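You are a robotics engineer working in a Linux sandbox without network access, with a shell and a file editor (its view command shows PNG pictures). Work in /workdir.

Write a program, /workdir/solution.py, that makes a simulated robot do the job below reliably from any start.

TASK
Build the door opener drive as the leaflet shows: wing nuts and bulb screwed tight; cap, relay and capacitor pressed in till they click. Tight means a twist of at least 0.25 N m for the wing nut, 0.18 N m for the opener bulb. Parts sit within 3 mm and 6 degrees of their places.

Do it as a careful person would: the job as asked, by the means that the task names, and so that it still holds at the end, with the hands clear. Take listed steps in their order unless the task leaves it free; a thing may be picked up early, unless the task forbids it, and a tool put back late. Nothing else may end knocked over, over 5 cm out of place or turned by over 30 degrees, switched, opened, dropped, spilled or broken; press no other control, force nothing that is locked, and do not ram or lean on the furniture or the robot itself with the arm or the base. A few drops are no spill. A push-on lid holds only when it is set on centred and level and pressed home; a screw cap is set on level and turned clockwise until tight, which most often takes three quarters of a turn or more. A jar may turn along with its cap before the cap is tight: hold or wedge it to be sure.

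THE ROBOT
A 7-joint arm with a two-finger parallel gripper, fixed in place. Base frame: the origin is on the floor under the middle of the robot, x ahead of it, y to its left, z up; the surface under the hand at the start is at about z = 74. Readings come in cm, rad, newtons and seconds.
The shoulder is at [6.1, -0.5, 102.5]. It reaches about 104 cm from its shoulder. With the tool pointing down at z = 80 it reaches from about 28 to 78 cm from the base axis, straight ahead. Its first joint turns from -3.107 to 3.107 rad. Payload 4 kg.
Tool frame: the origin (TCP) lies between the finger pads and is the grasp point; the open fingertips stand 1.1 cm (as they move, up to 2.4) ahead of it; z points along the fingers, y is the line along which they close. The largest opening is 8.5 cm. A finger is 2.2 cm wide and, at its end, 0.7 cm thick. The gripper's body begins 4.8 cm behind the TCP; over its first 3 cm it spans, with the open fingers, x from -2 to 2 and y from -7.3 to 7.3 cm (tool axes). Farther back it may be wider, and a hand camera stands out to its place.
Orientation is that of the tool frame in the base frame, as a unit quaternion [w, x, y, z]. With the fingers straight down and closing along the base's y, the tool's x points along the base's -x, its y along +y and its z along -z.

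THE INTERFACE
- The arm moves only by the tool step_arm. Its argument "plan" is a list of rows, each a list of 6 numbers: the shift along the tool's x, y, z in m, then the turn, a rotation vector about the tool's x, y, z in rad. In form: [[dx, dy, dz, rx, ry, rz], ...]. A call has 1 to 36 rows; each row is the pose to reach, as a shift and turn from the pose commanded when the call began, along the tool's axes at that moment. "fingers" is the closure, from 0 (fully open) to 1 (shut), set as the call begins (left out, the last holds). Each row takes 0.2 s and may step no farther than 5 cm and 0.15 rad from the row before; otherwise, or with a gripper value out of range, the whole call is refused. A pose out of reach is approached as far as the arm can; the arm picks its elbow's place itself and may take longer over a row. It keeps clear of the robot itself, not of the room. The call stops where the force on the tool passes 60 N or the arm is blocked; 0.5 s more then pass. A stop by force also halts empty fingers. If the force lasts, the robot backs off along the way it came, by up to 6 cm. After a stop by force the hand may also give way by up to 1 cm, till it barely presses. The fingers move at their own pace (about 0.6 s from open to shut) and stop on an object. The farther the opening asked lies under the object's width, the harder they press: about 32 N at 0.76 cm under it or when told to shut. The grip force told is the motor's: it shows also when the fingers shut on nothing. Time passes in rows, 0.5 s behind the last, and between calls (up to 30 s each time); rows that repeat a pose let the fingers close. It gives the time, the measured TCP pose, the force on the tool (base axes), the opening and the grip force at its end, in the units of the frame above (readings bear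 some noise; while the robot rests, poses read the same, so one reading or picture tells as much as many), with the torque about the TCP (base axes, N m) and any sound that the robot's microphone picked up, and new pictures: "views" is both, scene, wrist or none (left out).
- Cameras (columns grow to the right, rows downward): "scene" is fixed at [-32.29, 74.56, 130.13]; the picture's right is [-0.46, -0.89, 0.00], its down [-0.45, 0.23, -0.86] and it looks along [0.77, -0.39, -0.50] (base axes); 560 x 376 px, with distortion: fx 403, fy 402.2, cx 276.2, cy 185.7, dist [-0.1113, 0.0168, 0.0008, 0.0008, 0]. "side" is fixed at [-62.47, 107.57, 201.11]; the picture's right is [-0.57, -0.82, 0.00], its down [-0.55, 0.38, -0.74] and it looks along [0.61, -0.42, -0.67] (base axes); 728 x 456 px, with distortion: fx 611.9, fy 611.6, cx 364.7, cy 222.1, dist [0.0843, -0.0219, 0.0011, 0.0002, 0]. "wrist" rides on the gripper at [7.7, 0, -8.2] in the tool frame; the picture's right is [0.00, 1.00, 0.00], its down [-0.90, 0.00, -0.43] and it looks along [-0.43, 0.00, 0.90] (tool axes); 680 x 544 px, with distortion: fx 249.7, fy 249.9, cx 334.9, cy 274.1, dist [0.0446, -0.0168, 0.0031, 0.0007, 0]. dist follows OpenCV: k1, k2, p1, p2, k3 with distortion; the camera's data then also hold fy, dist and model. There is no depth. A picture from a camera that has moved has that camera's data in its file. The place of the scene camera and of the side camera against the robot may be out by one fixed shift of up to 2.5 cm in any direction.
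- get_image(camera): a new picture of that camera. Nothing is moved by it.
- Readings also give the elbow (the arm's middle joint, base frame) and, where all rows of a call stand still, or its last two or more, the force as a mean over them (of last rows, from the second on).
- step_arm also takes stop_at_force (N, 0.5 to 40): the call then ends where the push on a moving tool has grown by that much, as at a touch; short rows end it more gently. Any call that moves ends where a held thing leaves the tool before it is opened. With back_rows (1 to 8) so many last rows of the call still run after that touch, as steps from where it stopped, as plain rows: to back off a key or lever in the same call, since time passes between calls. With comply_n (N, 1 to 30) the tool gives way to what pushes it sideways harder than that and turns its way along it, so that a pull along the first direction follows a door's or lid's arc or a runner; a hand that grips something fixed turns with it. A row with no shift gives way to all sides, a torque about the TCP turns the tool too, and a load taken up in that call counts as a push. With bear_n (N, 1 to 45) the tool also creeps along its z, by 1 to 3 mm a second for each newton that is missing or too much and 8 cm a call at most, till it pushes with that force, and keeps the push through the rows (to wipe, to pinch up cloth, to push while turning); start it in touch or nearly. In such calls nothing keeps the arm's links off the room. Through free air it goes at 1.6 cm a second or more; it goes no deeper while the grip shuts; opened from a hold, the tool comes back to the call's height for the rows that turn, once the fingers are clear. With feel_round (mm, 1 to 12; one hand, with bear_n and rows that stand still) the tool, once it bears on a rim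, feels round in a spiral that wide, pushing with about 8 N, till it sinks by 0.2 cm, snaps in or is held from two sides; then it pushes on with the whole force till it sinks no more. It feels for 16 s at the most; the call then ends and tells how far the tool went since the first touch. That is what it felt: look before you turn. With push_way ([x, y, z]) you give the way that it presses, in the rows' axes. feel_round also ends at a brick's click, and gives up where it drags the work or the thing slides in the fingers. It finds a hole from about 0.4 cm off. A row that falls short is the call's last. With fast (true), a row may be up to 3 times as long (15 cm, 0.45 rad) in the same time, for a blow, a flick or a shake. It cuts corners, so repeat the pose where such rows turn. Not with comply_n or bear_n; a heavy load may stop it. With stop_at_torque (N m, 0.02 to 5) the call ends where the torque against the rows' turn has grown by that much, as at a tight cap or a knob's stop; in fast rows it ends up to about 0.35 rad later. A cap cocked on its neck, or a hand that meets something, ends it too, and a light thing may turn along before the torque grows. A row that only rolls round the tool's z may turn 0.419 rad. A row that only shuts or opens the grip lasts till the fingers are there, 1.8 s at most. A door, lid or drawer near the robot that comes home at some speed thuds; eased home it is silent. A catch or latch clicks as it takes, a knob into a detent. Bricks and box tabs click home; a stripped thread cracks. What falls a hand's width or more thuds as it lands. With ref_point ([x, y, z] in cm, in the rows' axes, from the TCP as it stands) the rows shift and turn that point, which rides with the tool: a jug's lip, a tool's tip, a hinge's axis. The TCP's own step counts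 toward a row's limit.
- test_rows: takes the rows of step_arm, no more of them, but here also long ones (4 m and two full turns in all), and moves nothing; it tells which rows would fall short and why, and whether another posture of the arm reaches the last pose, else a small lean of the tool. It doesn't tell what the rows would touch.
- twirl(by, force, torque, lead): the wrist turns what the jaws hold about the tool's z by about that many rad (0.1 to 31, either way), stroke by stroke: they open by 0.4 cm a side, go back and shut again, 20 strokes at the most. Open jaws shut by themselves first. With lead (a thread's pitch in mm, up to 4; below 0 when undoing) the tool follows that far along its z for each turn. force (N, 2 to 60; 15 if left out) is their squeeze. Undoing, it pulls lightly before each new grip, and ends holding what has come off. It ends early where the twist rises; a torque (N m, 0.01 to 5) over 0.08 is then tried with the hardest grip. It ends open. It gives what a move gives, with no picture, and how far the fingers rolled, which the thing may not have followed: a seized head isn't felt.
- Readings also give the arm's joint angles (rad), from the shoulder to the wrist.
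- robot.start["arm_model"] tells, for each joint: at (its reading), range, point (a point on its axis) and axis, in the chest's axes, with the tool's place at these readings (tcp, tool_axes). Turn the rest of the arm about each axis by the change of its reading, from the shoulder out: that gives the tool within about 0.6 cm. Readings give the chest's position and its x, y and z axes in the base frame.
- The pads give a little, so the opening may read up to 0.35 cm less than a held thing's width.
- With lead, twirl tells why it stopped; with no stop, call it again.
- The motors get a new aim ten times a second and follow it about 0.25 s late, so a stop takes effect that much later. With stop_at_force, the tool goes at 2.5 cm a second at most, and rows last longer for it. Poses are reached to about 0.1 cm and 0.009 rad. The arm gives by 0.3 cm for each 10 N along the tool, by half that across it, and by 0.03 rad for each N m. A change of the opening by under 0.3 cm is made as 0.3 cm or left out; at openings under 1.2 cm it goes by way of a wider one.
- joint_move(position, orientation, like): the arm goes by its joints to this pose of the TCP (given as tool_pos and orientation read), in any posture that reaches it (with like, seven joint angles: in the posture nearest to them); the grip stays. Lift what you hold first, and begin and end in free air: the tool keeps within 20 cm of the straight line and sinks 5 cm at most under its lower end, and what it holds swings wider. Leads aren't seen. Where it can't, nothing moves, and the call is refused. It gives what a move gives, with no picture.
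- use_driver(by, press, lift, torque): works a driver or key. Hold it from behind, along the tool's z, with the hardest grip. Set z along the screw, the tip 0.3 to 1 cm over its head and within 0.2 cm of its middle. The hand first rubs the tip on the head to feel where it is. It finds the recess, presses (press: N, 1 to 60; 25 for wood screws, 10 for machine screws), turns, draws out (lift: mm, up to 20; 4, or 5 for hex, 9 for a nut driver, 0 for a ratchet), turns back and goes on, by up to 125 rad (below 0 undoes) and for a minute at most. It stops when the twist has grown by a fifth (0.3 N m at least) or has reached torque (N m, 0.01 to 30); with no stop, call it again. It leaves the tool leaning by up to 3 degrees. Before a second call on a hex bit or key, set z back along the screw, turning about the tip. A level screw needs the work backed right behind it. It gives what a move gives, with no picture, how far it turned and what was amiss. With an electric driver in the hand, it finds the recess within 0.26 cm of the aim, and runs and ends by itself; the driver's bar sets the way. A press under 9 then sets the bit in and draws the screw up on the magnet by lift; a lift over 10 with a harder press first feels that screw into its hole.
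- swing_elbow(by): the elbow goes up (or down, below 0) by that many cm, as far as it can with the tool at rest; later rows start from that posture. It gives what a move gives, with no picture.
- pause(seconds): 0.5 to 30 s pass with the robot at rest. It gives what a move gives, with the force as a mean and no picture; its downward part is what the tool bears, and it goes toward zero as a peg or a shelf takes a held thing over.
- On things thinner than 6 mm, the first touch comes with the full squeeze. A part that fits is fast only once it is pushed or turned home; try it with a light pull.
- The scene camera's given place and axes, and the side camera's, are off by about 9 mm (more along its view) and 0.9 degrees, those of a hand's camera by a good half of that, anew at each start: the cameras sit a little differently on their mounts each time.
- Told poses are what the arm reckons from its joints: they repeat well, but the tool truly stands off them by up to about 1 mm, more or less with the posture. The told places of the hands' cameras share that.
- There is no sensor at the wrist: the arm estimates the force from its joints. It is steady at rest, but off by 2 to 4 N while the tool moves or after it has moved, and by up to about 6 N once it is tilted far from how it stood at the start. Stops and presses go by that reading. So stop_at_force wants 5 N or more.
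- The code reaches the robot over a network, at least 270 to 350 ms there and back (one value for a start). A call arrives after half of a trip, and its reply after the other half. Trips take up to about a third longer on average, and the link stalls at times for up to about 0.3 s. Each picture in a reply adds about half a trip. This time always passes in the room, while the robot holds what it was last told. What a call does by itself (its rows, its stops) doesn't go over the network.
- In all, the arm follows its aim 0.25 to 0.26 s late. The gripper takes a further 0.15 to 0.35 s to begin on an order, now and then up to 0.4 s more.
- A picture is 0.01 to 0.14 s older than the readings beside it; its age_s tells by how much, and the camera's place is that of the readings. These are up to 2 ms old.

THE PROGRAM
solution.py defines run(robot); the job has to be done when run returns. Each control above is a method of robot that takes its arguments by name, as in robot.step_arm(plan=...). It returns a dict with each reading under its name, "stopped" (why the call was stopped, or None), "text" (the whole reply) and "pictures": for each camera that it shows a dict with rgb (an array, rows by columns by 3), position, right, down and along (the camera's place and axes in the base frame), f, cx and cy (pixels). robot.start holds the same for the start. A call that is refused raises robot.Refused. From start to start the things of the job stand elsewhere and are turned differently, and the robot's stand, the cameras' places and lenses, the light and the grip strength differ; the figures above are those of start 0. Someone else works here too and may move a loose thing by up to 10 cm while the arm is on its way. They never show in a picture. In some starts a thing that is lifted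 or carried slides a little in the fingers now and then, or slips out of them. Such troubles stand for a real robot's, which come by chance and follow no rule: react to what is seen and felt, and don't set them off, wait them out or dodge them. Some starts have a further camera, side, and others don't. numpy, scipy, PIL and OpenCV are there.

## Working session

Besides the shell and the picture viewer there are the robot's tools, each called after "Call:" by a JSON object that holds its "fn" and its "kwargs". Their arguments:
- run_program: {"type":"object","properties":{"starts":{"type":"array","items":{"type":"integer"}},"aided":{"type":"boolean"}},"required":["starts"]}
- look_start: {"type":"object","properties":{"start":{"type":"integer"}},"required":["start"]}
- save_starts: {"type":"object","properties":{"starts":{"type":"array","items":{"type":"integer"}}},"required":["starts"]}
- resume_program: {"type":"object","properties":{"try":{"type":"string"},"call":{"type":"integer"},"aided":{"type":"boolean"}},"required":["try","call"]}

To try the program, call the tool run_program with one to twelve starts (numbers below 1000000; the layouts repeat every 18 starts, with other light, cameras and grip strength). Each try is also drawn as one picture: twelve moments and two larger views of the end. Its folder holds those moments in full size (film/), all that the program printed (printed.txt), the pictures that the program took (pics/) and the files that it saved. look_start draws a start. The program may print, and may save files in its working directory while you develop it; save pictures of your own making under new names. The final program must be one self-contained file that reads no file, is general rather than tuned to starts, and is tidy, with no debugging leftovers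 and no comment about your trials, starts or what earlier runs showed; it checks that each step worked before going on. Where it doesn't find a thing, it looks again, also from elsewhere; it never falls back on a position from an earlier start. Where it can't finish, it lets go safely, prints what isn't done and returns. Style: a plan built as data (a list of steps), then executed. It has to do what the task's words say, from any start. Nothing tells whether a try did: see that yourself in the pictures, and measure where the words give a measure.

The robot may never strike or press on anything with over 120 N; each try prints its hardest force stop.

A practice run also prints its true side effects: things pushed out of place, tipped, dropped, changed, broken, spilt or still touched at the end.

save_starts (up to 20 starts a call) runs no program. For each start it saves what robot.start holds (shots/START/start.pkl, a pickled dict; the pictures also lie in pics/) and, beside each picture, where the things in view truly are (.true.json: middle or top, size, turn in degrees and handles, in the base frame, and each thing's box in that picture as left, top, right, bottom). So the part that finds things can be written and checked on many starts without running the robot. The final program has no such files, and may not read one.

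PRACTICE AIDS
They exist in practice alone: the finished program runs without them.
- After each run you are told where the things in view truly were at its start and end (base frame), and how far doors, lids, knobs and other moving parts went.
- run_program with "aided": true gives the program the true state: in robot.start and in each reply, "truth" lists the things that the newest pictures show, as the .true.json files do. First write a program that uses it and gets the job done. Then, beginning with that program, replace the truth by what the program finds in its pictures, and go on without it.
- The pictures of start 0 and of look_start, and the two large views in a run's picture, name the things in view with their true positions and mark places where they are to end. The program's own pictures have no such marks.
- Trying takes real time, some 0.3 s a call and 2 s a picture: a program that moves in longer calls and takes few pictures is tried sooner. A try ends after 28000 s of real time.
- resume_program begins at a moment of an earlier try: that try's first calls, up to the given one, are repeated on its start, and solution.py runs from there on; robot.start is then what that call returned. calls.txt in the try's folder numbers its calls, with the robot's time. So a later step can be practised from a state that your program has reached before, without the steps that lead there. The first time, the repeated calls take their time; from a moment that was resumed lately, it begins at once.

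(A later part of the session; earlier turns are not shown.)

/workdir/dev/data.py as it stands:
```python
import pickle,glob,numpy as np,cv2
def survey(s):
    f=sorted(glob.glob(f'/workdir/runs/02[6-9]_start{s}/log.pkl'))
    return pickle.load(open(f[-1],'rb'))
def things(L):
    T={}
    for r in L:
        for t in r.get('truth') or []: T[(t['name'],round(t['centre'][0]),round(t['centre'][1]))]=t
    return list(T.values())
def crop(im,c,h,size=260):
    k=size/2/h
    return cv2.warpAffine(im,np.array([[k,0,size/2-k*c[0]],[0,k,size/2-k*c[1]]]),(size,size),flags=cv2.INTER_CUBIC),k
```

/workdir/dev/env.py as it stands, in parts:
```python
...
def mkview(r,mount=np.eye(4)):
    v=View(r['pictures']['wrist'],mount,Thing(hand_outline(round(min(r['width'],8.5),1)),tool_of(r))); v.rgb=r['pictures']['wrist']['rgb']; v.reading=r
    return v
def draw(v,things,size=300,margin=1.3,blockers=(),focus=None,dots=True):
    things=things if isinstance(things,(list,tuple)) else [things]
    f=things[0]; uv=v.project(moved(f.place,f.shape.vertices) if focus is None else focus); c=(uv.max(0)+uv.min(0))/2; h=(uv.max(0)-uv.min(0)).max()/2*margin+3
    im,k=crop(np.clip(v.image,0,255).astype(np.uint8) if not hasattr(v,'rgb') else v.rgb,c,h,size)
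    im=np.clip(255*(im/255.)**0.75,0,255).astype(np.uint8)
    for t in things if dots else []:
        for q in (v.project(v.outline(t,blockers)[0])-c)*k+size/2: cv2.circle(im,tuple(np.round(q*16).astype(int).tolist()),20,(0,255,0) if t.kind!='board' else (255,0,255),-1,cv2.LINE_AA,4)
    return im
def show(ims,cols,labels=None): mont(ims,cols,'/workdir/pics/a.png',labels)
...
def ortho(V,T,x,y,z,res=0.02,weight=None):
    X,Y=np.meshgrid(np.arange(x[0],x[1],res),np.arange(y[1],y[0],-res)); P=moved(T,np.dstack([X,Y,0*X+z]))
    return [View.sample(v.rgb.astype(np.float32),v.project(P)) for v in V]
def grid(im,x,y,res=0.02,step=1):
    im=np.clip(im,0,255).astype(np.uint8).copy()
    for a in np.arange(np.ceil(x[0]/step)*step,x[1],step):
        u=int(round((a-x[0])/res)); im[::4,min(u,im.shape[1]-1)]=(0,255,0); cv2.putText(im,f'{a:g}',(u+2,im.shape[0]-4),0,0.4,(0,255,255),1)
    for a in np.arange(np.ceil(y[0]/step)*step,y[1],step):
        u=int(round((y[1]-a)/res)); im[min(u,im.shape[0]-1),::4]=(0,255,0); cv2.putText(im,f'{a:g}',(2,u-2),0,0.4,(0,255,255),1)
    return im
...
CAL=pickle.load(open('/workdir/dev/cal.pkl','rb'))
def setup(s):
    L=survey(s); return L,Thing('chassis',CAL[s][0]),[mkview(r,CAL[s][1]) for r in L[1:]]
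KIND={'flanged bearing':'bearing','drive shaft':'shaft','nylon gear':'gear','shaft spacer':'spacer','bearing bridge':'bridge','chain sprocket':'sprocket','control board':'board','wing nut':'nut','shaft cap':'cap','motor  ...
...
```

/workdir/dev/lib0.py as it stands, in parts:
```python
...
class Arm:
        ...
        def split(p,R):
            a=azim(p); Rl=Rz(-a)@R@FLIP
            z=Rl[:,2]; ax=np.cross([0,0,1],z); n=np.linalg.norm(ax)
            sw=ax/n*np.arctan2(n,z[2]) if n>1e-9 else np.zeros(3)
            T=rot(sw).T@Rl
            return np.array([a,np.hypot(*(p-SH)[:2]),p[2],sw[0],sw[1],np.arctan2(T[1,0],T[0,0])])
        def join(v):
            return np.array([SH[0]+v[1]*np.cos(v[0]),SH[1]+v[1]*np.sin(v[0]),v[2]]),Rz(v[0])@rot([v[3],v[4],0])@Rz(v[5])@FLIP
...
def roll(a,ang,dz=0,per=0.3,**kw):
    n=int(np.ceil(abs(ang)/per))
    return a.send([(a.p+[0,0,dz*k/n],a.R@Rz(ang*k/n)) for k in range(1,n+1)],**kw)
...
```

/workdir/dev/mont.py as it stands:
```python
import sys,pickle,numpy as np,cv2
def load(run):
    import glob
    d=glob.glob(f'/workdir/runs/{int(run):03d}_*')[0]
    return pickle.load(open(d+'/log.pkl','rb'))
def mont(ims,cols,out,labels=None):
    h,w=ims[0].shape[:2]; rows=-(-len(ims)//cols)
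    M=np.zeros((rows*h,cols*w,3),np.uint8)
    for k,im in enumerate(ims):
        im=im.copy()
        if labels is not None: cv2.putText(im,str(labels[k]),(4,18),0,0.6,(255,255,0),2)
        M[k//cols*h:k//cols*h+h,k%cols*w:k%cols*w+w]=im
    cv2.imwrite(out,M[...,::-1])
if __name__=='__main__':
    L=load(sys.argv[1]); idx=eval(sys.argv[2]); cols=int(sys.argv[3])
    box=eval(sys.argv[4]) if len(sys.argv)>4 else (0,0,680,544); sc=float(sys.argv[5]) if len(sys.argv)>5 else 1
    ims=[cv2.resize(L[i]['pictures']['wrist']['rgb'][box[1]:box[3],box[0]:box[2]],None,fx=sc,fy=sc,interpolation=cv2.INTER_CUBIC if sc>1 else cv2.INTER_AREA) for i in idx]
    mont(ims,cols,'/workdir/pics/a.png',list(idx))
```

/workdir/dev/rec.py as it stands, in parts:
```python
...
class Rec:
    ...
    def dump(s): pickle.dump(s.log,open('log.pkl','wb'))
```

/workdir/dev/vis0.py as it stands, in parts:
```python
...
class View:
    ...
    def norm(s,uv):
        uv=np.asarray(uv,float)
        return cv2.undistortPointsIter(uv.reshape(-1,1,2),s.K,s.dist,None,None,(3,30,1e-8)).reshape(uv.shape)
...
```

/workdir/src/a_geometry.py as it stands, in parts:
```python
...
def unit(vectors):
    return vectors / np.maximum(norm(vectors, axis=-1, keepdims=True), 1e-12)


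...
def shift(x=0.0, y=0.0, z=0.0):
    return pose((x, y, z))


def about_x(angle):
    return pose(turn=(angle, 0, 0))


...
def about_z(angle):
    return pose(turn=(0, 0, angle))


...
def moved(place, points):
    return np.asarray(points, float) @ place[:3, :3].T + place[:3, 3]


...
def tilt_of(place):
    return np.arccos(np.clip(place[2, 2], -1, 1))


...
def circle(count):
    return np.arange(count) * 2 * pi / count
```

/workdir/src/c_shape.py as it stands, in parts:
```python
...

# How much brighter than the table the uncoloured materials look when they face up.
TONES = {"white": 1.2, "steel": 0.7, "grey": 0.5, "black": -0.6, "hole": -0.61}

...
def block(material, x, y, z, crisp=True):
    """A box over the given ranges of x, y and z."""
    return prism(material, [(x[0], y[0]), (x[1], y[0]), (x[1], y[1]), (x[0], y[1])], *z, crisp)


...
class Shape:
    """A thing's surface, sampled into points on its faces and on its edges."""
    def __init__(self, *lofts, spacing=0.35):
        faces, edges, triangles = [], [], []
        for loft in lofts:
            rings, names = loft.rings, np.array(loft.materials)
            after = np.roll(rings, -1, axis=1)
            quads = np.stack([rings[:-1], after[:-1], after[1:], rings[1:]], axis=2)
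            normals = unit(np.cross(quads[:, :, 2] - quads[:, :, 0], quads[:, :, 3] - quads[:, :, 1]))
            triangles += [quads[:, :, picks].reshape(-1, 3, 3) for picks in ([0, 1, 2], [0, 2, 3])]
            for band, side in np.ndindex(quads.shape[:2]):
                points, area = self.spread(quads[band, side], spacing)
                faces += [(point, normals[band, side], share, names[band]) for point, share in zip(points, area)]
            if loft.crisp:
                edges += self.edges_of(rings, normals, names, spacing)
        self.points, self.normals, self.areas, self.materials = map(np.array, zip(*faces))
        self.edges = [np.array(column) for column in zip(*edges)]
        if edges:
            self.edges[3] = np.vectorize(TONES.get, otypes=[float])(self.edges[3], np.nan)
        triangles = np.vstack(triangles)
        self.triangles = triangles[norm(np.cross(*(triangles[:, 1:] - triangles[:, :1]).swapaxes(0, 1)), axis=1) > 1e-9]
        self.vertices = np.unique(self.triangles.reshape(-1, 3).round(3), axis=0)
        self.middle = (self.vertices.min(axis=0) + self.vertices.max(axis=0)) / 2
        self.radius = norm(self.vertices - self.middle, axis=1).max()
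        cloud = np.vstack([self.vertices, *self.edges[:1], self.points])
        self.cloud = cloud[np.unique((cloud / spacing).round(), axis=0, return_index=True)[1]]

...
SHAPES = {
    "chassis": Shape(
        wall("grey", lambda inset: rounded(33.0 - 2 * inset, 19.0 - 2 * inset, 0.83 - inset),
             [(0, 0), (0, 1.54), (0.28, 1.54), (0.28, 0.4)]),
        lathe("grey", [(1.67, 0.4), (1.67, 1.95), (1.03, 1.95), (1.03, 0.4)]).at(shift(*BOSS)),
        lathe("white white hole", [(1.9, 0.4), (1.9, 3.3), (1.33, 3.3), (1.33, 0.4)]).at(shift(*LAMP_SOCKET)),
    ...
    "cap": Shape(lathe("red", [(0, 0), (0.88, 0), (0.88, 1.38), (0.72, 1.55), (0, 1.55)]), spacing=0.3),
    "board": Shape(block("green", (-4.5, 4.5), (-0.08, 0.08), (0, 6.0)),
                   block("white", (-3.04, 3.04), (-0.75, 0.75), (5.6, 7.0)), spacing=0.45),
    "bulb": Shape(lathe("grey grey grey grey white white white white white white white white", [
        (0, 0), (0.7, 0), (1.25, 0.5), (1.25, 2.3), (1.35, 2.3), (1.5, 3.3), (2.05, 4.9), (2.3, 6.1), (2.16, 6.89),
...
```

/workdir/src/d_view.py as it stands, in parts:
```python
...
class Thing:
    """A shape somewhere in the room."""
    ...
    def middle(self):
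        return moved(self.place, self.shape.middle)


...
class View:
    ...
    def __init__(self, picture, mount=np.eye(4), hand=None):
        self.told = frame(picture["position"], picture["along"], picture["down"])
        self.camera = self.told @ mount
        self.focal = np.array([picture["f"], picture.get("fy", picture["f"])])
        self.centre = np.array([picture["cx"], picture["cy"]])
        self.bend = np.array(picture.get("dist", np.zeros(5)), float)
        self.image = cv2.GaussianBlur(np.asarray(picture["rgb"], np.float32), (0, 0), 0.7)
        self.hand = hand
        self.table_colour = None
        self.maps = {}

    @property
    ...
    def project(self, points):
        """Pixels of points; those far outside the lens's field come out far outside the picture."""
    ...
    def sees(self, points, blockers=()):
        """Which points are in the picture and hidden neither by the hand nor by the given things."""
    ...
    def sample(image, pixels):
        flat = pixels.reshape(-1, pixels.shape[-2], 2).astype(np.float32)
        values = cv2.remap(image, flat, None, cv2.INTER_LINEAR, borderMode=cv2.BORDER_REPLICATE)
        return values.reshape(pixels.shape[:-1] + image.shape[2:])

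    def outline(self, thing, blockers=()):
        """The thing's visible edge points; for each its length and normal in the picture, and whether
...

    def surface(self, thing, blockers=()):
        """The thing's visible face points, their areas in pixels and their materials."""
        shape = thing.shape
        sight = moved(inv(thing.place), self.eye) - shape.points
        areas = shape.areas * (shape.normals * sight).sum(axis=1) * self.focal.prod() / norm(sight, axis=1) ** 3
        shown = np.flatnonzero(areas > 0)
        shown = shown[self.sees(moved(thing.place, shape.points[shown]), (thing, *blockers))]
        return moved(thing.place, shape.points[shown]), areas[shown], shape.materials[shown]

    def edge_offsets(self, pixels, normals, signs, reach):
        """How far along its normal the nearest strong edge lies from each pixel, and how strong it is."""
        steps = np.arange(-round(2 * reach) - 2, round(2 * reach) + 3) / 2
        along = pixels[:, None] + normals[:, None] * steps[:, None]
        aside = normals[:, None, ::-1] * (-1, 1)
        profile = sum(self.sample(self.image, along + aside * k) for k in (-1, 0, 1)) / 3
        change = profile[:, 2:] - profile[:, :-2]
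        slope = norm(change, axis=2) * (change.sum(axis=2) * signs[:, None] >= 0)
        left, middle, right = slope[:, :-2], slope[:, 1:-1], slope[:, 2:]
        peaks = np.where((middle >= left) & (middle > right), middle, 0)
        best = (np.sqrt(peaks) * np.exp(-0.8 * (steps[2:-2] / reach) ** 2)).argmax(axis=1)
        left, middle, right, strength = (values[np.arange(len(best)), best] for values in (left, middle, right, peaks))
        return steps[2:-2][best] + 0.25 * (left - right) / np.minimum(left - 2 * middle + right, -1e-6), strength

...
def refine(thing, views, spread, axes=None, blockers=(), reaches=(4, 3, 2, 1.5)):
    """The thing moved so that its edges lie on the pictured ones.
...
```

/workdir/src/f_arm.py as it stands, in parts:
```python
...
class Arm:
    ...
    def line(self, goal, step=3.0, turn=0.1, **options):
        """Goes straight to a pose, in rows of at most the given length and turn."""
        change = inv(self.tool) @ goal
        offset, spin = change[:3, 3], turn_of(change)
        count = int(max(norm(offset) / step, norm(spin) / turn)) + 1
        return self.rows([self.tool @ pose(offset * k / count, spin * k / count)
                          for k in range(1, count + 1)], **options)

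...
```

View /workdir/pics/a.png

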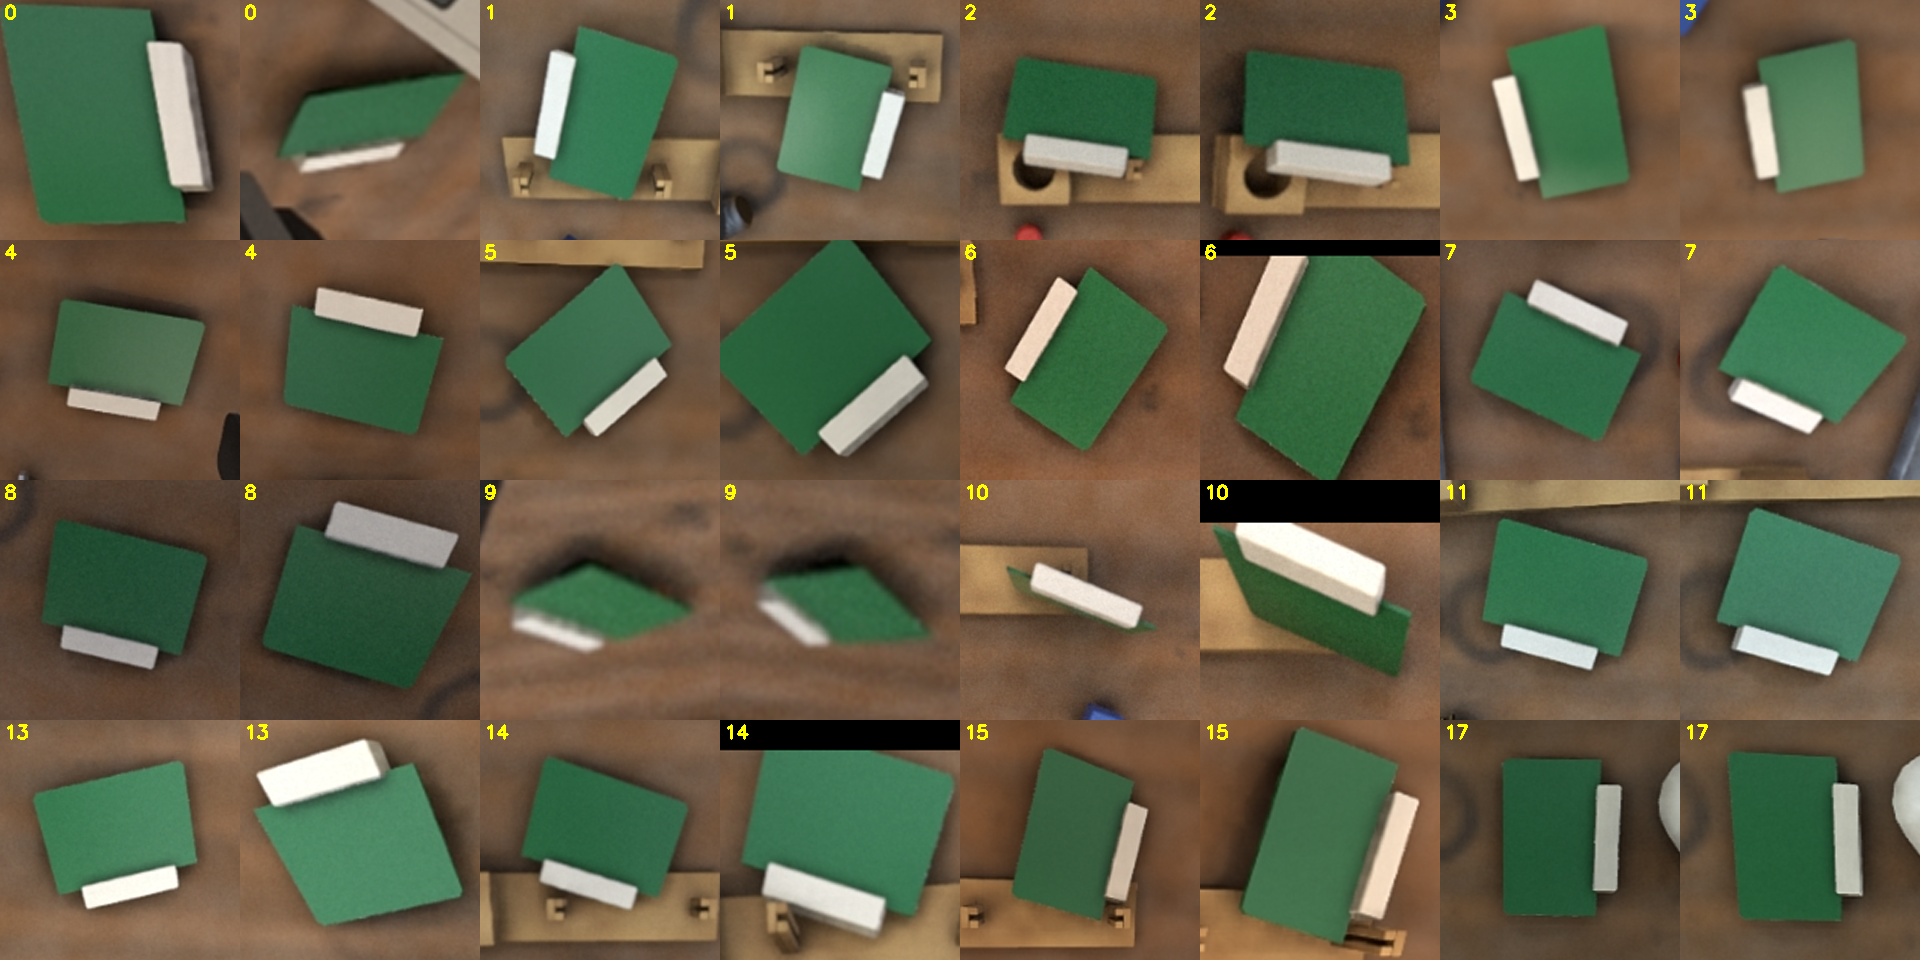

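```bash
cd /workdir; cat > /tmp/a.py <<'E'
exec(open('/workdir/dev/env.py').read())
for run in (10,11,12,15,16,22,23):
    L=load(run); print(run,len(L))
    for i,r in enumerate(L):
        for t in r.get('truth') or []:
            if t['name']=='control board' and t['tilt']<30 and 'wrist' in r['pictures']:
                v=mkview(r); c=np.array(t['centre']); print('  ',i,t['centre'],t['yaw'],t['tilt'],round(r['width'],1),(v.eye-c).round(0),v.project(c).round(0))
L,ch,V=setup(10)
t=[t for t in things(L) if t['name']=='control board'][0]; c=np.array(t['centre'])
ims=[]
for v in V:
    if v.sees(c[None])[0]: ims.append(crop(v.rgb,v.project(c),8*250/norm(v.eye-c),240)[0])
show(ims,8)
E
python3 /tmp/a.py
```

```text
10 34
11 9
12 6
15 11
   9 [53.2, 39.0, 92.3] -51.0 1 6.1 [ 7.  7. 12.] [335. 301.]
   10 [53.3, 39.0, 82.3] -51.0 1 6.1 [ 7.  7. 12.] [336. 299.]
16 9
   0 [53.3, 39.0, 82.3] -45.0 1 6.1 [ 6.  7. 12.] [336. 298.]
   1 [52.9, 38.7, 81.9] -45.0 1 6.1 [ 6.  7. 12.] [336. 299.]
   2 [52.8, 38.7, 80.8] -44.0 1 6.1 [ 6.  7. 12.] [335. 300.]
   3 [52.8, 38.6, 77.9] -45.0 1 6.1 [ 6.  7. 12.] [336. 301.]
   4 [52.8, 38.6, 77.9] -45.0 0 7.5 [ 6.  7. 19.] [335. 247.]
   5 [52.8, 38.6, 77.9] -45.0 0 7.5 [ 33. -11.  21.] [ 66. 640.]
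   6 [52.8, 38.6, 77.9] -45.0 0 6.2 [ 33. -11.  14.] [-53. 509.]
   7 [52.8, 38.6, 77.9] -45.0 0 4.5 [ 35. -10.  10.] [-43. 525.]
   8 [52.8, 38.6, 77.9] -45.0 0 4.5 [ 35. -10.  13.] [-41. 529.]
22 2
   0 [52.8, 38.6, 77.9] -45.0 0 4.5 [  3. -20.  10.] [455. 295.]
   1 [52.8, 38.6, 77.9] -45.0 0 4.5 [  3. -20.   9.] [460. 310.]
23 16
   0 [52.8, 38.6, 77.9] -45.0 0 6.2 [  3. -20.   9.] [459. 311.]
   1 [52.8, 38.6, 77.9] -45.0 0 6.2 [  2. -23.  13.] [436. 282.]
   2 [52.8, 38.6, 77.9] -45.0 0 6.2 [ 5. -2. 17.] [249.  94.]
   3 [52.8, 38.6, 77.9] -45.0 0 4.5 [ 5. -2. 14.] [222.  72.]
   4 [52.8, 38.6, 77.9] -45.0 0 4.5 [  8. -17.  13.] [396. 412.]
   5 [52.8, 38.6, 77.9] -45.0 0 4.5 [  8. -17.  13.] [397. 415.]
   6 [52.8, 38.6, 77.9] -45.0 0 4.5 [  8. -17.  13.] [398. 417.]
   7 [52.8, 38.6, 77.9] -45.0 0 4.5 [  8. -17.  13.] [396. 419.]
   8 [52.8, 38.6, 77.9] -45.0 0 4.5 [  8. -17.  13.] [398. 421.]
   9 [52.8, 38.6, 77.9] -45.0 0 4.5 [  8. -17.  13.] [391. 421.]
   10 [52.8, 38.6, 77.9] -45.0 0 4.5 [  8. -17.  13.] [400. 420.]
   11 [52.8, 38.6, 77.9] -45.0 0 4.5 [  7. -17.  13.] [413. 414.]
   12 [52.8, 38.6, 77.9] -45.0 0 4.5 [  6. -18.  13.] [428. 410.]
   13 [52.8, 38.6, 77.9] -45.0 0 4.6 [  6. -18.  13.] [443. 403.]
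   14 [52.8, 38.6, 77.9] -45.0 0 4.6 [  5. -17.  13.] [457. 395.]
   15 [52.8, 38.6, 77.9] -45.0 0 6.2 [  4. -17.  25.] [412. 299.]
```

View /workdir/pics/a.png

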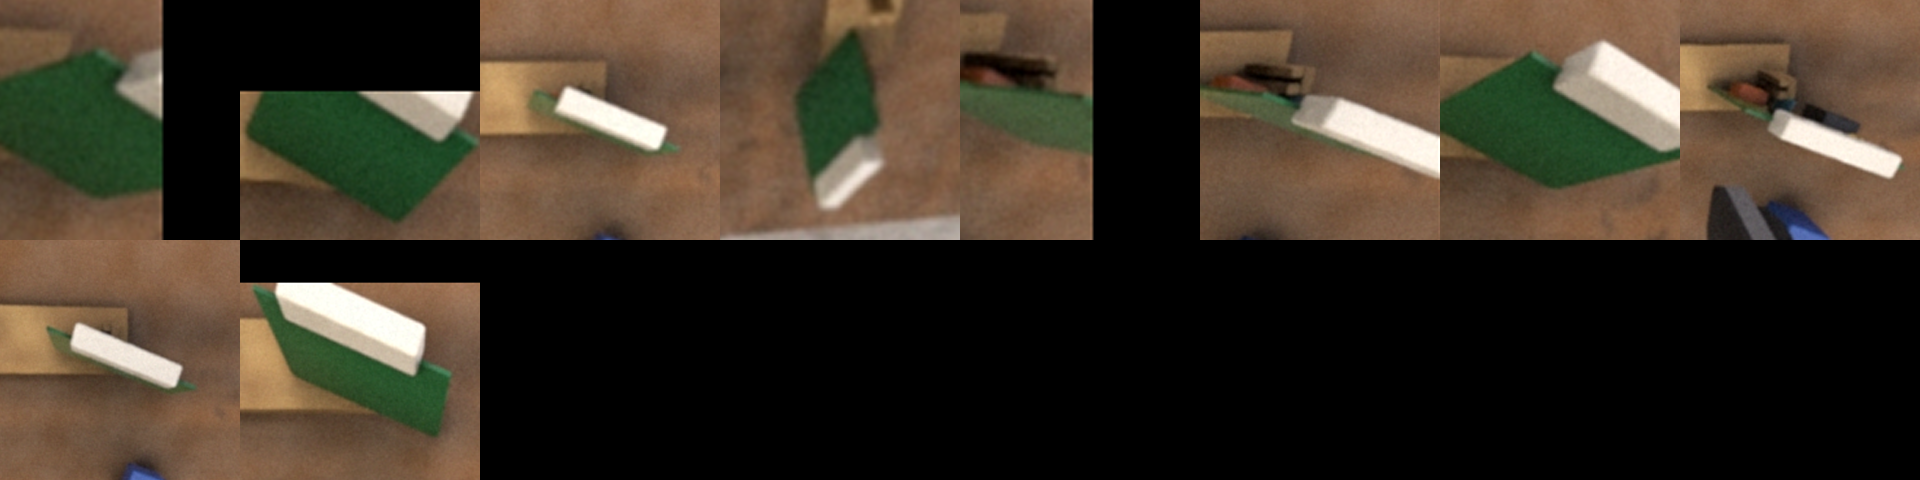

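```bash
cd /workdir; cat > /tmp/a.py <<'E'
exec(open('/workdir/dev/env.py').read())
L=load(23); m=CAL[5][1]; ch=CAL[5][0]
V=[mkview(L[i],m) for i in (1,4,15)]
T=ch@shift(0,7,0.42)@about_x(pi/2)   # x along board, y up, z toward components(-y)
ims=[]
for z in (0.1,1.0):
    for im in ortho(V,T,(-6,6),(-1,8),z,res=0.02): ims.append(grid(255*(im/255)**0.7,(-6,6),(-1,8)))
show(ims,3)
E
python3 /tmp/a.py
```

```text
(no output)
```

View /workdir/pics/a.png

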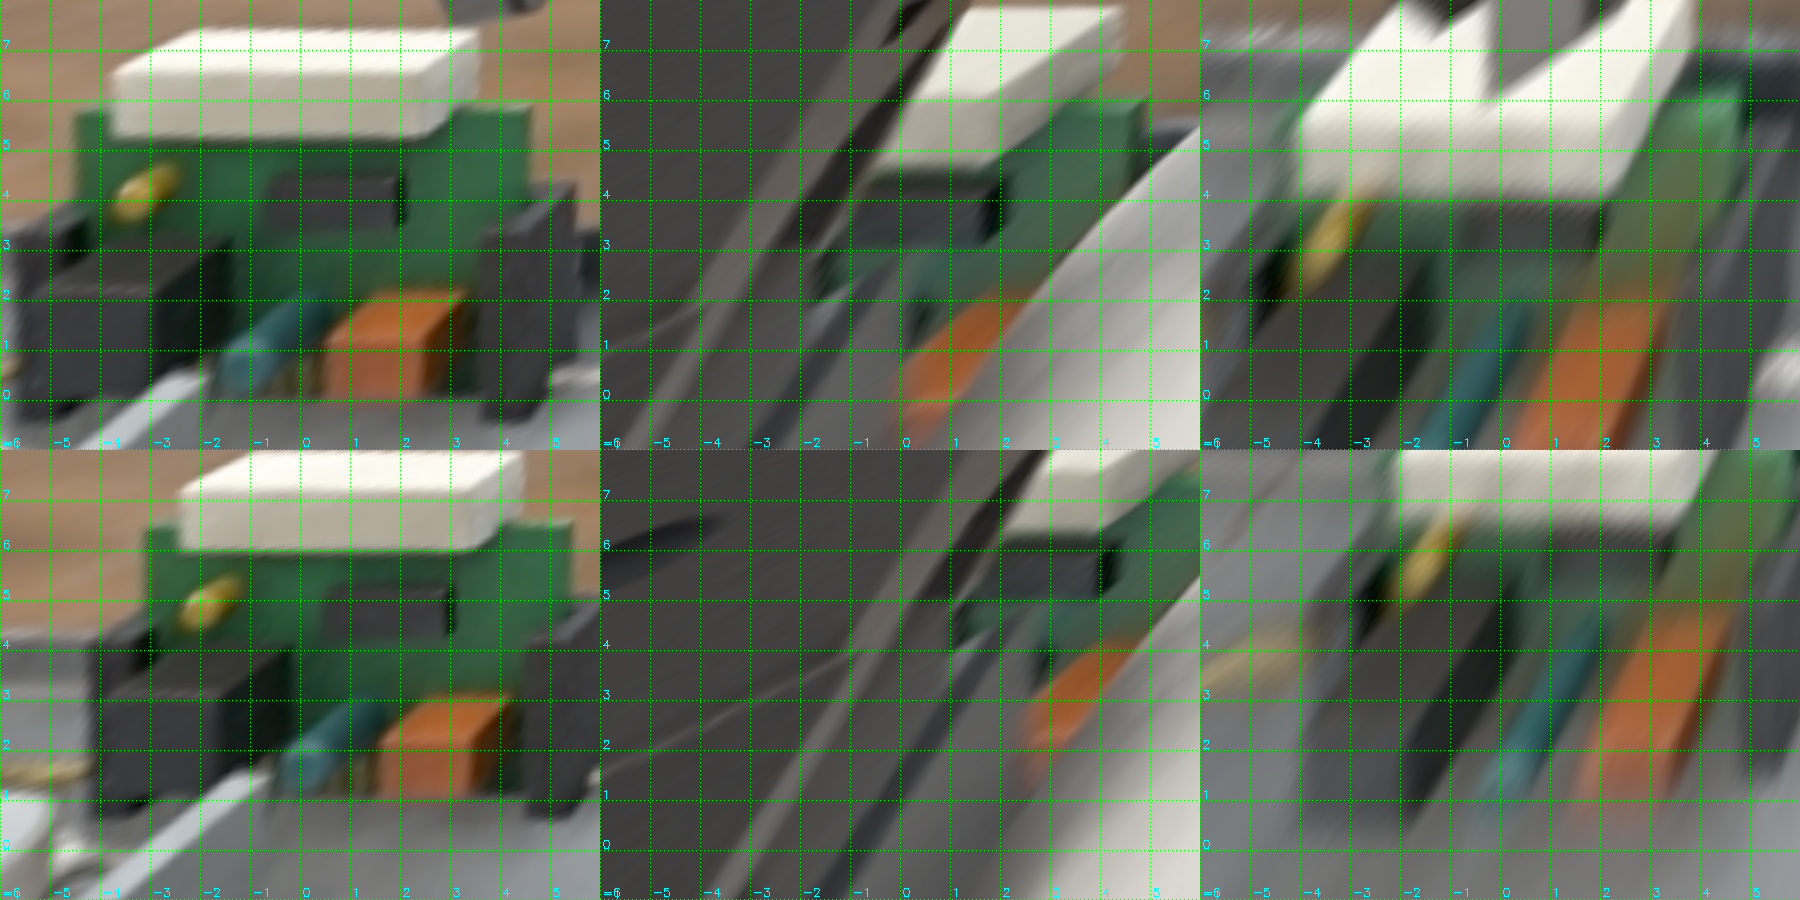

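```bash
cd /workdir; python3 - <<'E'
import re
s=open('src/c_shape.py').read()
old=s[s.index('    "board": Shape('):s.index('    "bulb": Shape(')]
new='''    "board": Shape(block("green", (-4.5, 4.5), (-0.08, 0.08), (0, 5.8)),
                   block("white", (-3.04, 3.04), (-0.55, 0.55), (5.7, 7.0)),
                   block("black", (-3.6, -1.4), (-1.35, -0.08), (1.2, 3.3)),
                   block("black", (-0.4, 2.1), (-0.3, -0.08), (3.5, 4.6), crisp=False),
                   block("red", (1.4, 3.3), (-0.98, -0.08), (0.9, 2.2)), spacing=0.45),
'''
s=s.replace(old,new)
open('src/c_shape.py','w').write(s)

s=open('src/d_view.py').read()
s=s.replace('''        self.table_colour = None
        self.maps = {}
''','''        red, green, blue = np.moveaxis(np.log(self.image + 8), -1, 0)
        self.colours = np.dstack([(red + green + blue) / 3, red - blue, green - (red + blue) / 2])
''')
old=s[s.index('    def surface('):s.index('    def edge_offsets(')]
new='''    def surface(self, thing, blockers=(), count=120):
        """Points spread evenly over the thing's picture, the colours to expect there, and its area in pixels."""
        shape = thing.shape
        sight = moved(inv(thing.place), self.eye) - shape.points
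        areas = np.cumsum(np.maximum((shape.normals * sight).sum(axis=1), 0) * shape.areas / norm(sight, axis=1) ** 3)
        picks = np.searchsorted(areas, (np.arange(count) + 0.5) / count * areas[-1])
        picks = picks[self.sees(moved(thing.place, shape.points[picks]), (thing, *blockers))]
        colours = shape.colours[picks]
        colours[:, 0] += SHADE * (np.maximum(shape.normals[picks] @ thing.place[2, :3], 0) - 1)
        return moved(thing.place, shape.points[picks]), colours, areas[-1] * self.focal.prod() * len(picks) / count

    def cover(self, things):
        """A picture that is 1 but for where the things, the hand or the picture's border are."""
        free = np.zeros(self.image.shape[:2], np.uint8)
        free[3:-3, 3:-3] = 1
        for thing in (*([self.hand] if self.hand else []), *things):
            for triangle in self.project(moved(thing.place, thing.shape.triangles)).round().astype(np.int32):
                cv2.fillConvexPoly(free, triangle, 0)
        return cv2.erode(free, np.ones((3, 3))).astype(np.float32)

'''
s=s.replace(old,new)
open('src/d_view.py','w').write(s)

s=open('src/c_shape.py').read()
s=s.replace('''# How much brighter than the table the uncoloured materials look when they face up.
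''','''# The look of each material when it faces up, against the table's: brightness, warmth (red over blue)
# and greenness on a log scale, and the spread of each.
COLOURS = {
    "table": (0.0, -0.06, 0.01, 0.27, 0.17, 0.04),
    "wood": (0.25, 0.1, 0.075, 0.27, 0.13, 0.03),
    "bronze": (0.15, 0.58, 0.18, 0.35, 0.22, 0.06),
    "steel": (0.45, -0.45, 0.0, 0.45, 0.16, 0.05),
    "grey": (0.1, -0.55, 0.0, 0.35, 0.15, 0.05),
    "white": (0.8, -0.4, 0.02, 0.3, 0.13, 0.05),
    "paper": (0.65, -0.37, 0.01, 0.45, 0.13, 0.05),
    "black": (-0.42, -0.38, -0.02, 0.35, 0.2, 0.06),
    "hole": (-0.7, 0.0, 0.0, 0.6, 0.6, 0.12),
    "red": (0.0, 0.56, -0.38, 0.35, 0.3, 0.12),
    "yellow": (0.35, 0.7, 0.38, 0.35, 0.3, 0.1),
    "green": (-0.05, -0.75, 0.42, 0.35, 0.25, 0.14),
    "blue": (0.1, -1.28, -0.12, 0.35, 0.27, 0.08),
}
SHADE = 0.7  # how much darker a face looks when it stands upright

# How much brighter than the table the uncoloured materials look when they face up.
''')
s=s.replace('''        self.points, self.normals, self.areas, self.materials = map(np.array, zip(*faces))
''','''        self.points, self.normals, self.areas, materials = map(np.array, zip(*faces))
        self.colours = np.array([COLOURS[name] for name in materials], np.float32)
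''')
open('src/c_shape.py','w').write(s)
E
cat > src/e_search.py <<'E'


# ------------------------------------------------------------------------------------------ finding

FLAT = np.array([1, 1, 0.02, 0.002, 0.002, 0.2])  # how a thing that stands on the table may be off
LOOSE = np.array([1, 1, 0.5, 0.15, 0.15, 0.2])  # how a thing that may lean on something may be off


def likeness(colours, expected):
    """From 0 to 1: how much more the colours look like the expected ones than like the table's or any."""
    table = np.array(COLOURS["table"], np.float32)
    own = (((colours - expected[..., :3]) / expected[..., 3:]) ** 2).sum(axis=-1)
    other = np.minimum((((colours - table[:3]) / table[3:]) ** 2).sum(axis=-1), 12)
    return 0.5 + 0.5 * np.tanh((other - own) / 4)


def resting(kind, turn):
    """The pose of a thing turned so, with its middle over the origin and its lowest point at zero."""
    shape = SHAPES[kind]
    x, y, _ = moved(turn, shape.middle)
    return shift(-x, -y, -moved(turn, shape.vertices)[:, 2].min()) @ turn


def square(reach, step):
    """Level offsets on a square grid."""
    ticks = np.arange(-round(reach / step), round(reach / step) + 1) * step
    return np.array([(x, y, 0) for x in ticks for y in ticks])


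def best_views(views, point, blockers=(), count=3):
    """The views that show the space round a point best."""
    probes = point + square(1.5, 1.5)
    worth = [view.sees(probes, blockers).mean() ** 3 * unit(view.eye - point)[2] / norm(view.eye - point) ** 2
             for view in views]
    return [views[k] for k in np.argsort(worth)[::-1][:count] if worth[k] > 0.12 * max(worth)]


def colour_match(thing, layers, offsets):
    """For each offset of the thing: how well its colours fill its picture and end at its outline.

    The layers map views to their colours with, as a fourth channel, the pixels that count.
    """
    sums = np.zeros((2, 2, len(offsets))) + [[[0], [1e-3]]]
    for view, layer in layers.items():
        points, colours, area = view.surface(thing)
        if len(points) < 10:
            continue
        pixels = view.project(points)
        hull = cv2.convexHull(view.project(moved(thing.place, thing.shape.vertices)).astype(np.float32))[:, 0]
        hull = np.vstack([hull, hull[:1]])
        along = np.concatenate([[0], np.cumsum(norm(np.diff(hull, axis=0), axis=1))])
        ring = np.column_stack([np.interp(circle(40) / 2 / pi * along[-1], along, axis) for axis in hull.T])
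        ring += unit(np.roll(ring, -1, axis=0) - np.roll(ring, 1, axis=0))[:, ::-1] * (1, -1) * (2 + 0.06 * area ** 0.5)
        nearest = norm(ring[:, None] - pixels, axis=2).argmin(axis=1)
        slides = (view.project(thing.middle + offsets) - view.project(thing.middle))[:, None]
        for k, (spots, expected) in enumerate(((pixels, colours), (ring, colours[nearest]))):
            samples = view.sample(layer, spots + slides)
            weights = samples[..., 3] * area / len(spots)
            sums[k] += (weights * likeness(samples[..., :3], expected)).sum(axis=1), 0.9 * weights.sum(axis=1) + 0.1 * area
    inside, outside = sums[:, 0] / sums[:, 1]
    return inside - 0.7 * outside


def edge_match(thing, views, blockers=()):
    """From 0 to 1: how much of the thing's outline lies on edges in the pictures."""
    found, total = 0.0, 20.0
    for view in views:
        points, lengths, normals, signs = view.outline(thing, blockers)
        if len(points):
            offsets, strength = view.edge_offsets(view.project(points), normals, signs, 1.5)
            found += lengths @ (np.exp(-offsets ** 2 / 1.5) * strength / (strength + 4))
            total += lengths.sum()
    return found / total


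def settle(guesses, views, layers, blockers, spread, offsets, tries=3):
    """The best fit, and its merit, that can be had from the guesses by moving them a little."""
    scored = []
    for guess in guesses:
        scores = colour_match(guess, layers, offsets)
        scored.append((scores.max(), replace(guess, place=shift(*offsets[scores.argmax()]) @ guess.place)))
    scored.sort(key=lambda entry: -entry[0])
    fits = []
    for score, guess in scored[:tries]:
        if score >= scored[0][0] - 0.15:
            thing = refine(guess, views, spread, blockers=blockers)
            colour = colour_match(thing, layers, np.zeros((1, 3)))[0]
            thing.parts = colour, edge_match(thing, views, blockers)
            fits.append(((colour + edge_match(thing, views, blockers)) / 2, thing))
    return max(fits, key=lambda fit: fit[0])


def likely_spots(material, size, grid, layers, count):
    """The places on a level grid where a blob of that material and size stands out most."""
    total, weight = np.zeros((2, *grid.shape[:2]), np.float32)
    for view, layer in layers.items():
        samples = view.sample(layer, view.project(grid))
        worth = samples[..., 3] * (30 / norm(grid - view.eye, axis=2)) ** 4
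        total += worth * likeness(samples[..., :3], np.array(COLOURS[material], np.float32))
        weight += worth
    sigma = size / 3 / norm(grid[0, 1] - grid[0, 0])
    evidence = total / (weight + 0.02)
    response = cv2.GaussianBlur(evidence, (0, 0), sigma) - cv2.GaussianBlur(evidence, (0, 0), 2.5 * sigma)
    spots = []
    for _ in range(count):
        cell = np.unravel_index(response.argmax(), response.shape)
        spots.append((response[cell], grid[cell]))
        response[norm(grid - grid[cell], axis=2) < max(size, 2.5)] = -1
    return spots
E
cat > /tmp/a.py <<'E'
exec(open('/workdir/dev/env.py').read())
def tint(V,ch):
    P=moved(ch.place,[(x,y,0) for x in np.arange(-48,48,2.) for y in np.arange(-20,22,2.) if abs(x)>19 or abs(y)>12]); M=[]
    for v in V:
        Q=P[v.sees(P)]; M.append(np.median(v.sample(v.colours,v.project(Q)[None])[0],axis=0))
    M=np.array(M); ch_=np.median(M[:,1:],axis=0)
    for v,m in zip(V,M): v.colours-=np.array([m[0],*ch_],np.float32)
    return M
L,ch,V=setup(0); print(tint(V,ch))
L,ch,V=setup(9); print(tint(V,ch))
E
python3 /tmp/a.py
```

```text
[[ 4.662  0.548 -0.002]
 [ 4.587  0.529 -0.006]
 [ 4.519  0.538 -0.005]
 [ 4.572  0.551  0.002]
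 [ 4.592  0.535 -0.003]
 [ 4.61   0.534 -0.005]
 [ 4.555  0.55  -0.   ]
 [ 4.614  0.556  0.001]
 [ 4.671  0.551  0.001]
 [ 4.589  0.551  0.002]
 [ 4.62   0.556  0.001]
 [ 4.557  0.553  0.002]
 [ 4.644  0.56  -0.   ]
 [ 4.613  0.546  0.002]
 [ 4.513  0.565  0.   ]
 [ 4.515  0.543 -0.003]
 [ 4.52   0.531 -0.006]
 [ 4.543  0.523 -0.006]
 [ 4.524  0.543 -0.003]
 [ 4.563  0.523 -0.006]
 [ 4.625  0.537 -0.005]
 [ 4.563  0.529 -0.006]]
[[ 4.567  0.485 -0.003]
 [ 4.617  0.465 -0.008]
 [ 4.704  0.465 -0.007]
 [ 4.619  0.485 -0.003]
 [ 4.516  0.477 -0.005]
 [ 4.666  0.471 -0.007]
 [ 4.56   0.491 -0.004]
 [ 4.588  0.491 -0.002]
 [ 4.618  0.488 -0.002]
 [ 4.517  0.494 -0.002]
 [ 4.606  0.493 -0.002]
 [ 4.644  0.497 -0.001]
 [ 4.568  0.492 -0.001]
 [ 4.568  0.494 -0.001]
 [ 4.695  0.496 -0.002]
 [ 4.623  0.478 -0.005]
 [ 4.49   0.473 -0.007]
 [ 4.555  0.475 -0.006]
 [ 4.565  0.466 -0.009]
 [ 4.642  0.475 -0.007]
 [ 4.495  0.469 -0.007]
 [ 4.573  0.471 -0.007]]
```

```bash
cd /workdir; cat >> src/e_search.py <<'E'


@dataclass
class Kind:
    """How a kind of thing is looked for."""
    material: str  # the colour that gives it away
    size: float  # of a blob of that colour
    height: float  # of that blob
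    tilts: tuple  # in degrees about its x: the ways it may rest, the usual one first
    folds: int = 0  # how often it looks the same in a turn about its z; 0 if it is round
    yaws: int = 24  # how many ways of facing are tried in a full turn

    def turns(self, tilt):
        count = 1 if not self.folds and tilt % 180 == 0 else self.yaws
        return circle(count)[:-(-count // self.folds) if self.folds and tilt % 180 == 0 else count]


KINDS = {
    "leaflet": Kind("paper", 24, 8, (0,), 1, 36),
    "jig": Kind("wood", 7, 0.8, (0,), 1, 48),
    "stand": Kind("wood", 5, 4.5, (0,), 4),
    "shaft": Kind("steel", 3, 1.0, (90,), 6, 48),
    "bridge": Kind("steel", 5, 1.3, (0,), 2, 48),
    "board": Kind("green", 7, 1.5, (95, -85, 65, 0), 1),
    "gear": Kind("white", 6, 2.0, (0, 180, 90), 6, 36),
    "bulb": Kind("white", 4.5, 2.6, (80,)),
    "capacitor": Kind("yellow", 3, 2.6, (90, 0, 180)),
    "relay": Kind("blue", 3, 2.4, (0,), 4),
    "cap": Kind("red", 2, 1.3, (0, 90, 180)),
    "bearing": Kind("bronze", 2.7, 1.8, (0, 72, 180)),
    "sprocket": Kind("black", 3.5, 0.8, (0, 128, 180), 3, 36),
    "spacer": Kind("black", 2.2, 1.0, (0, 90)),
    "nut": Kind("steel", 2.2, 1.0, (0, 108), 2),
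}


def search(kind, views, layers, others, grid, count=4):
    """The best match for a kind of thing resting somewhere on a level grid, and its merit."""
    traits, fits = KINDS[kind], []
    spots = likely_spots(traits.material, traits.size, grid + traits.height * UP, layers, count)
    for response, spot in spots:
        if fits and (response < 0.3 * spots[0][0] or max(fit[0] for fit in fits) > 0.62):
            break
        ground = shift(*spot - traits.height * UP)
        near = best_views(views, spot, others)
        guesses = [Thing(kind, ground @ about_z(yaw) @ resting(kind, about_x(radians(tilt))))
                   for tilt in traits.tilts for yaw in traits.turns(tilt)]
        reach = 0.4 + 0.45 * SHAPES[kind].radius
        fits.append(settle(guesses, near, {view: layers[view] for view in near}, others,
                           LOOSE if kind in ("board", "bridge") else FLAT, square(reach, reach / 4)))
    return max(fits, key=lambda fit: fit[0])
E
cat >> dev/env.py <<'E'
def tint(V,ch):
    P=moved(ch.place,[(x,y,0) for x in np.arange(-48,48,2.) for y in np.arange(-20,22,2.) if abs(x)>19 or abs(y)>12])
    for v in V:
        Q=P[v.sees(P)]; v.colours-=np.median(v.sample(v.colours,v.project(Q)[None])[0],axis=0)
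E
cat > /tmp/s.py <<'E'
exec(open('/workdir/dev/env.py').read())
ims=[];lab=[];OUT={}
for s in eval(sys.argv[1]):
    t0=time.time(); L,ch,V=setup(s); V=V[:9]; tint(V,ch); T=things(L)
    X,Y=np.meshgrid(np.arange(-58,62,.5),np.arange(-22,40,.5)); G=moved(ch.place,np.dstack([X,Y,0*X]))
    others=[ch]; layers={v:np.dstack([v.colours,v.cover(others)]) for v in V}; line=[]
    for kind in 'leaflet board gear bulb capacitor relay cap bearing bearing bridge jig stand sprocket spacer nut nut'.split():
        t1=time.time(); m,th=search(kind,V,layers,others,G)
        c=[t for t in T if KIND.get(t['name'],t['name'])==kind]
        ref=[t['centre'][:2] for t in c] or [moved(ch.place,{'jig':(32.05,8.5,0),'stand':(-25,10.5,0)}.get(kind,(0,0,0)))[:2]]
        e=min(norm(th.middle[:2]-r) for r in ref)
        line.append(f'{kind[:4]} {th.parts[0]:.2f}/{th.parts[1]:.2f} e{e:.2f} t{np.degrees(tilt_of(th.place)):.0f}'+(' <<<<' if e>0.6 else ''))
        ims.append(draw(best_views(V,th.middle,others)[0],th,120)); lab.append(s if kind=='leaflet' else '')
        others.append(th)
        if kind=='stand': others.append(Thing('shaft',th.place@shift(z=0.5)))
        for v in V: layers[v][...,3]*=v.cover(others[-2:])
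    OUT[s]=[(o.kind,o.place) for o in others]
    print(s,f'{time.time()-t0:.1f}s',' | '.join(line))
show(ims,16,lab); pickle.dump(OUT,open('/tmp/found.pkl','wb'))
E
python3 /tmp/s.py "[0,1,2,3]"
```

```text
0 8.0s leaf 0.69/0.31 e84.43 t0 <<<< | boar 0.94/0.68 e0.25 t96 | gear 0.94/0.72 e0.12 t0 | bulb 0.96/0.70 e0.17 t80 | capa 0.75/0.47 e0.33 t90 | rela 0.99/0.73 e0.10 t0 | cap 0.99/0.59 e0.08 t0 | bear 0.94/0.76 e0.12 t0 | bear 0.91/0.73 e0.12 t0 | brid 0.88/0.83 e0.11 t1 | jig 0.77/0.71 e0.01 t0 | stan 0.59/0.66 e0.03 t0 | spro 0.88/0.42 e0.12 t0 | spac 0.87/0.67 e0.17 t0 | nut 0.87/0.71 e0.22 t0 | nut 0.80/0.69 e0.11 t0
1 8.1s leaf 0.71/0.37 e80.17 t0 <<<< | boar 0.99/0.75 e0.07 t95 | gear 0.94/0.68 e0.09 t0 | bulb 0.94/0.70 e0.09 t80 | capa 0.75/0.49 e0.16 t90 | rela 0.98/0.73 e0.09 t0 | cap 0.99/0.65 e0.09 t0 | bear 0.91/0.75 e0.12 t0 | bear 0.88/0.79 e0.10 t0 | brid 0.85/0.83 e0.03 t1 | jig 0.68/0.69 e0.01 t0 | stan 0.56/0.65 e0.02 t0 | spro 0.83/0.41 e0.10 t0 | spac 0.90/0.68 e0.07 t0 | nut 0.86/0.66 e0.05 t0 | nut 0.78/0.63 e0.15 t0
2 9.0s leaf 0.76/0.31 e1.27 t0 <<<< | boar 0.94/0.64 e0.05 t62 | gear 0.94/0.61 e0.03 t0 | bulb 0.78/0.70 e0.15 t80 | capa 0.71/0.47 e0.11 t90 | rela 0.98/0.72 e0.08 t0 | cap 0.97/0.58 e0.07 t0 | bear 0.90/0.73 e0.04 t0 | bear 0.91/0.72 e0.07 t0 | brid 0.87/0.79 e0.11 t2 | jig 0.70/0.59 e0.05 t0 | stan 0.59/0.63 e0.03 t0 | spro 0.90/0.45 e0.14 t0 | spac 0.85/0.54 e0.04 t0 | nut 0.85/0.59 e0.05 t0 | nut 0.87/0.65 e0.11 t0
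3 10.1s leaf 0.79/0.62 e13.18 t0 <<<< | boar 0.97/0.75 e0.13 t95 | gear 0.89/0.60 e0.11 t0 | bulb 0.95/0.65 e0.11 t80 | capa 0.64/0.34 e0.24 t90 | rela 0.99/0.72 e0.08 t0 | cap 0.96/0.59 e0.14 t180 | bear 0.91/0.68 e0.09 t0 | bear 0.85/0.69 e0.12 t0 | brid 0.87/0.70 e0.08 t3 | jig 0.79/0.68 e0.02 t0 | stan 0.63/0.62 e0.02 t0 | spro 0.85/0.39 e0.16 t0 | spac 0.51/0.27 e51.15 t90 <<<< | nut 0.82/0.63 e0.07 t0 | nut 0.59/0.20 e39.12 t108 <<<<
```

View /workdir/pics/a.png

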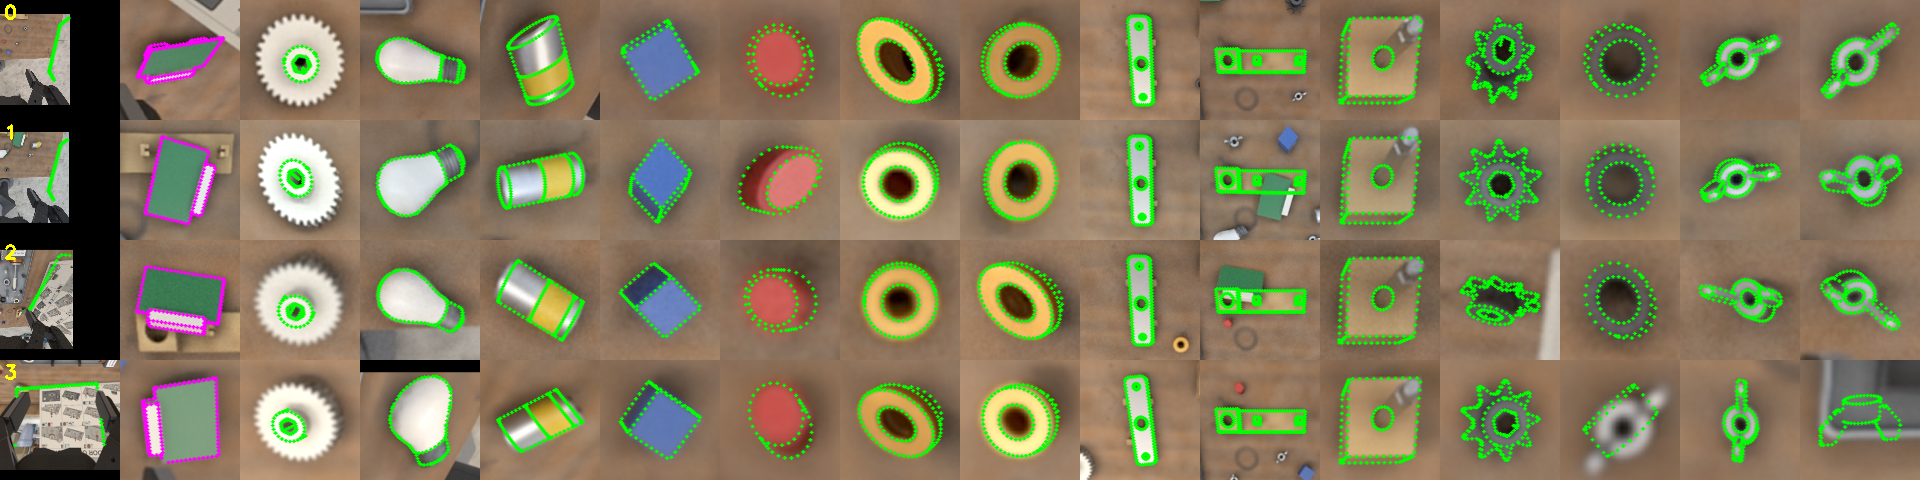

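```bash
cd /workdir; cat > /tmp/a.py <<'E'
exec(open('/workdir/dev/env.py').read())
ims=[]
for s in (0,1,3,9,13,15):
    L,ch,V=setup(s); V=V[:9]; tint(V,ch)
    X,Y=np.meshgrid(np.arange(-90,90,.3),np.arange(-35,60,.3)); G=moved(ch.place,np.dstack([X,Y,0*X]))
    tot=0;w=1e-3; rgb=0
    tb=np.array(COLOURS['table'],np.float32)
    for v in V:
        a=v.sample(np.dstack([v.colours,v.cover([])]),v.project(G)); k=a[...,3]*(30/norm(G-v.eye,axis=2))**4
        d=(((a[...,:3]-tb[:3])/tb[3:])**2).sum(-1)
        tot=tot+k*(d<7); w=w+k; rgb=rgb+k[...,None]*v.sample(v.image,v.project(G))
    ims+=[(rgb/w[...,None]).astype(np.uint8)[::-1]]; ims+=[np.dstack([(tot/w*255).astype(np.uint8)[::-1]]*3)]
show([np.ascontiguousarray(i) for i in ims],2)
E
python3 /tmp/a.py
```

```text
(no output)
```

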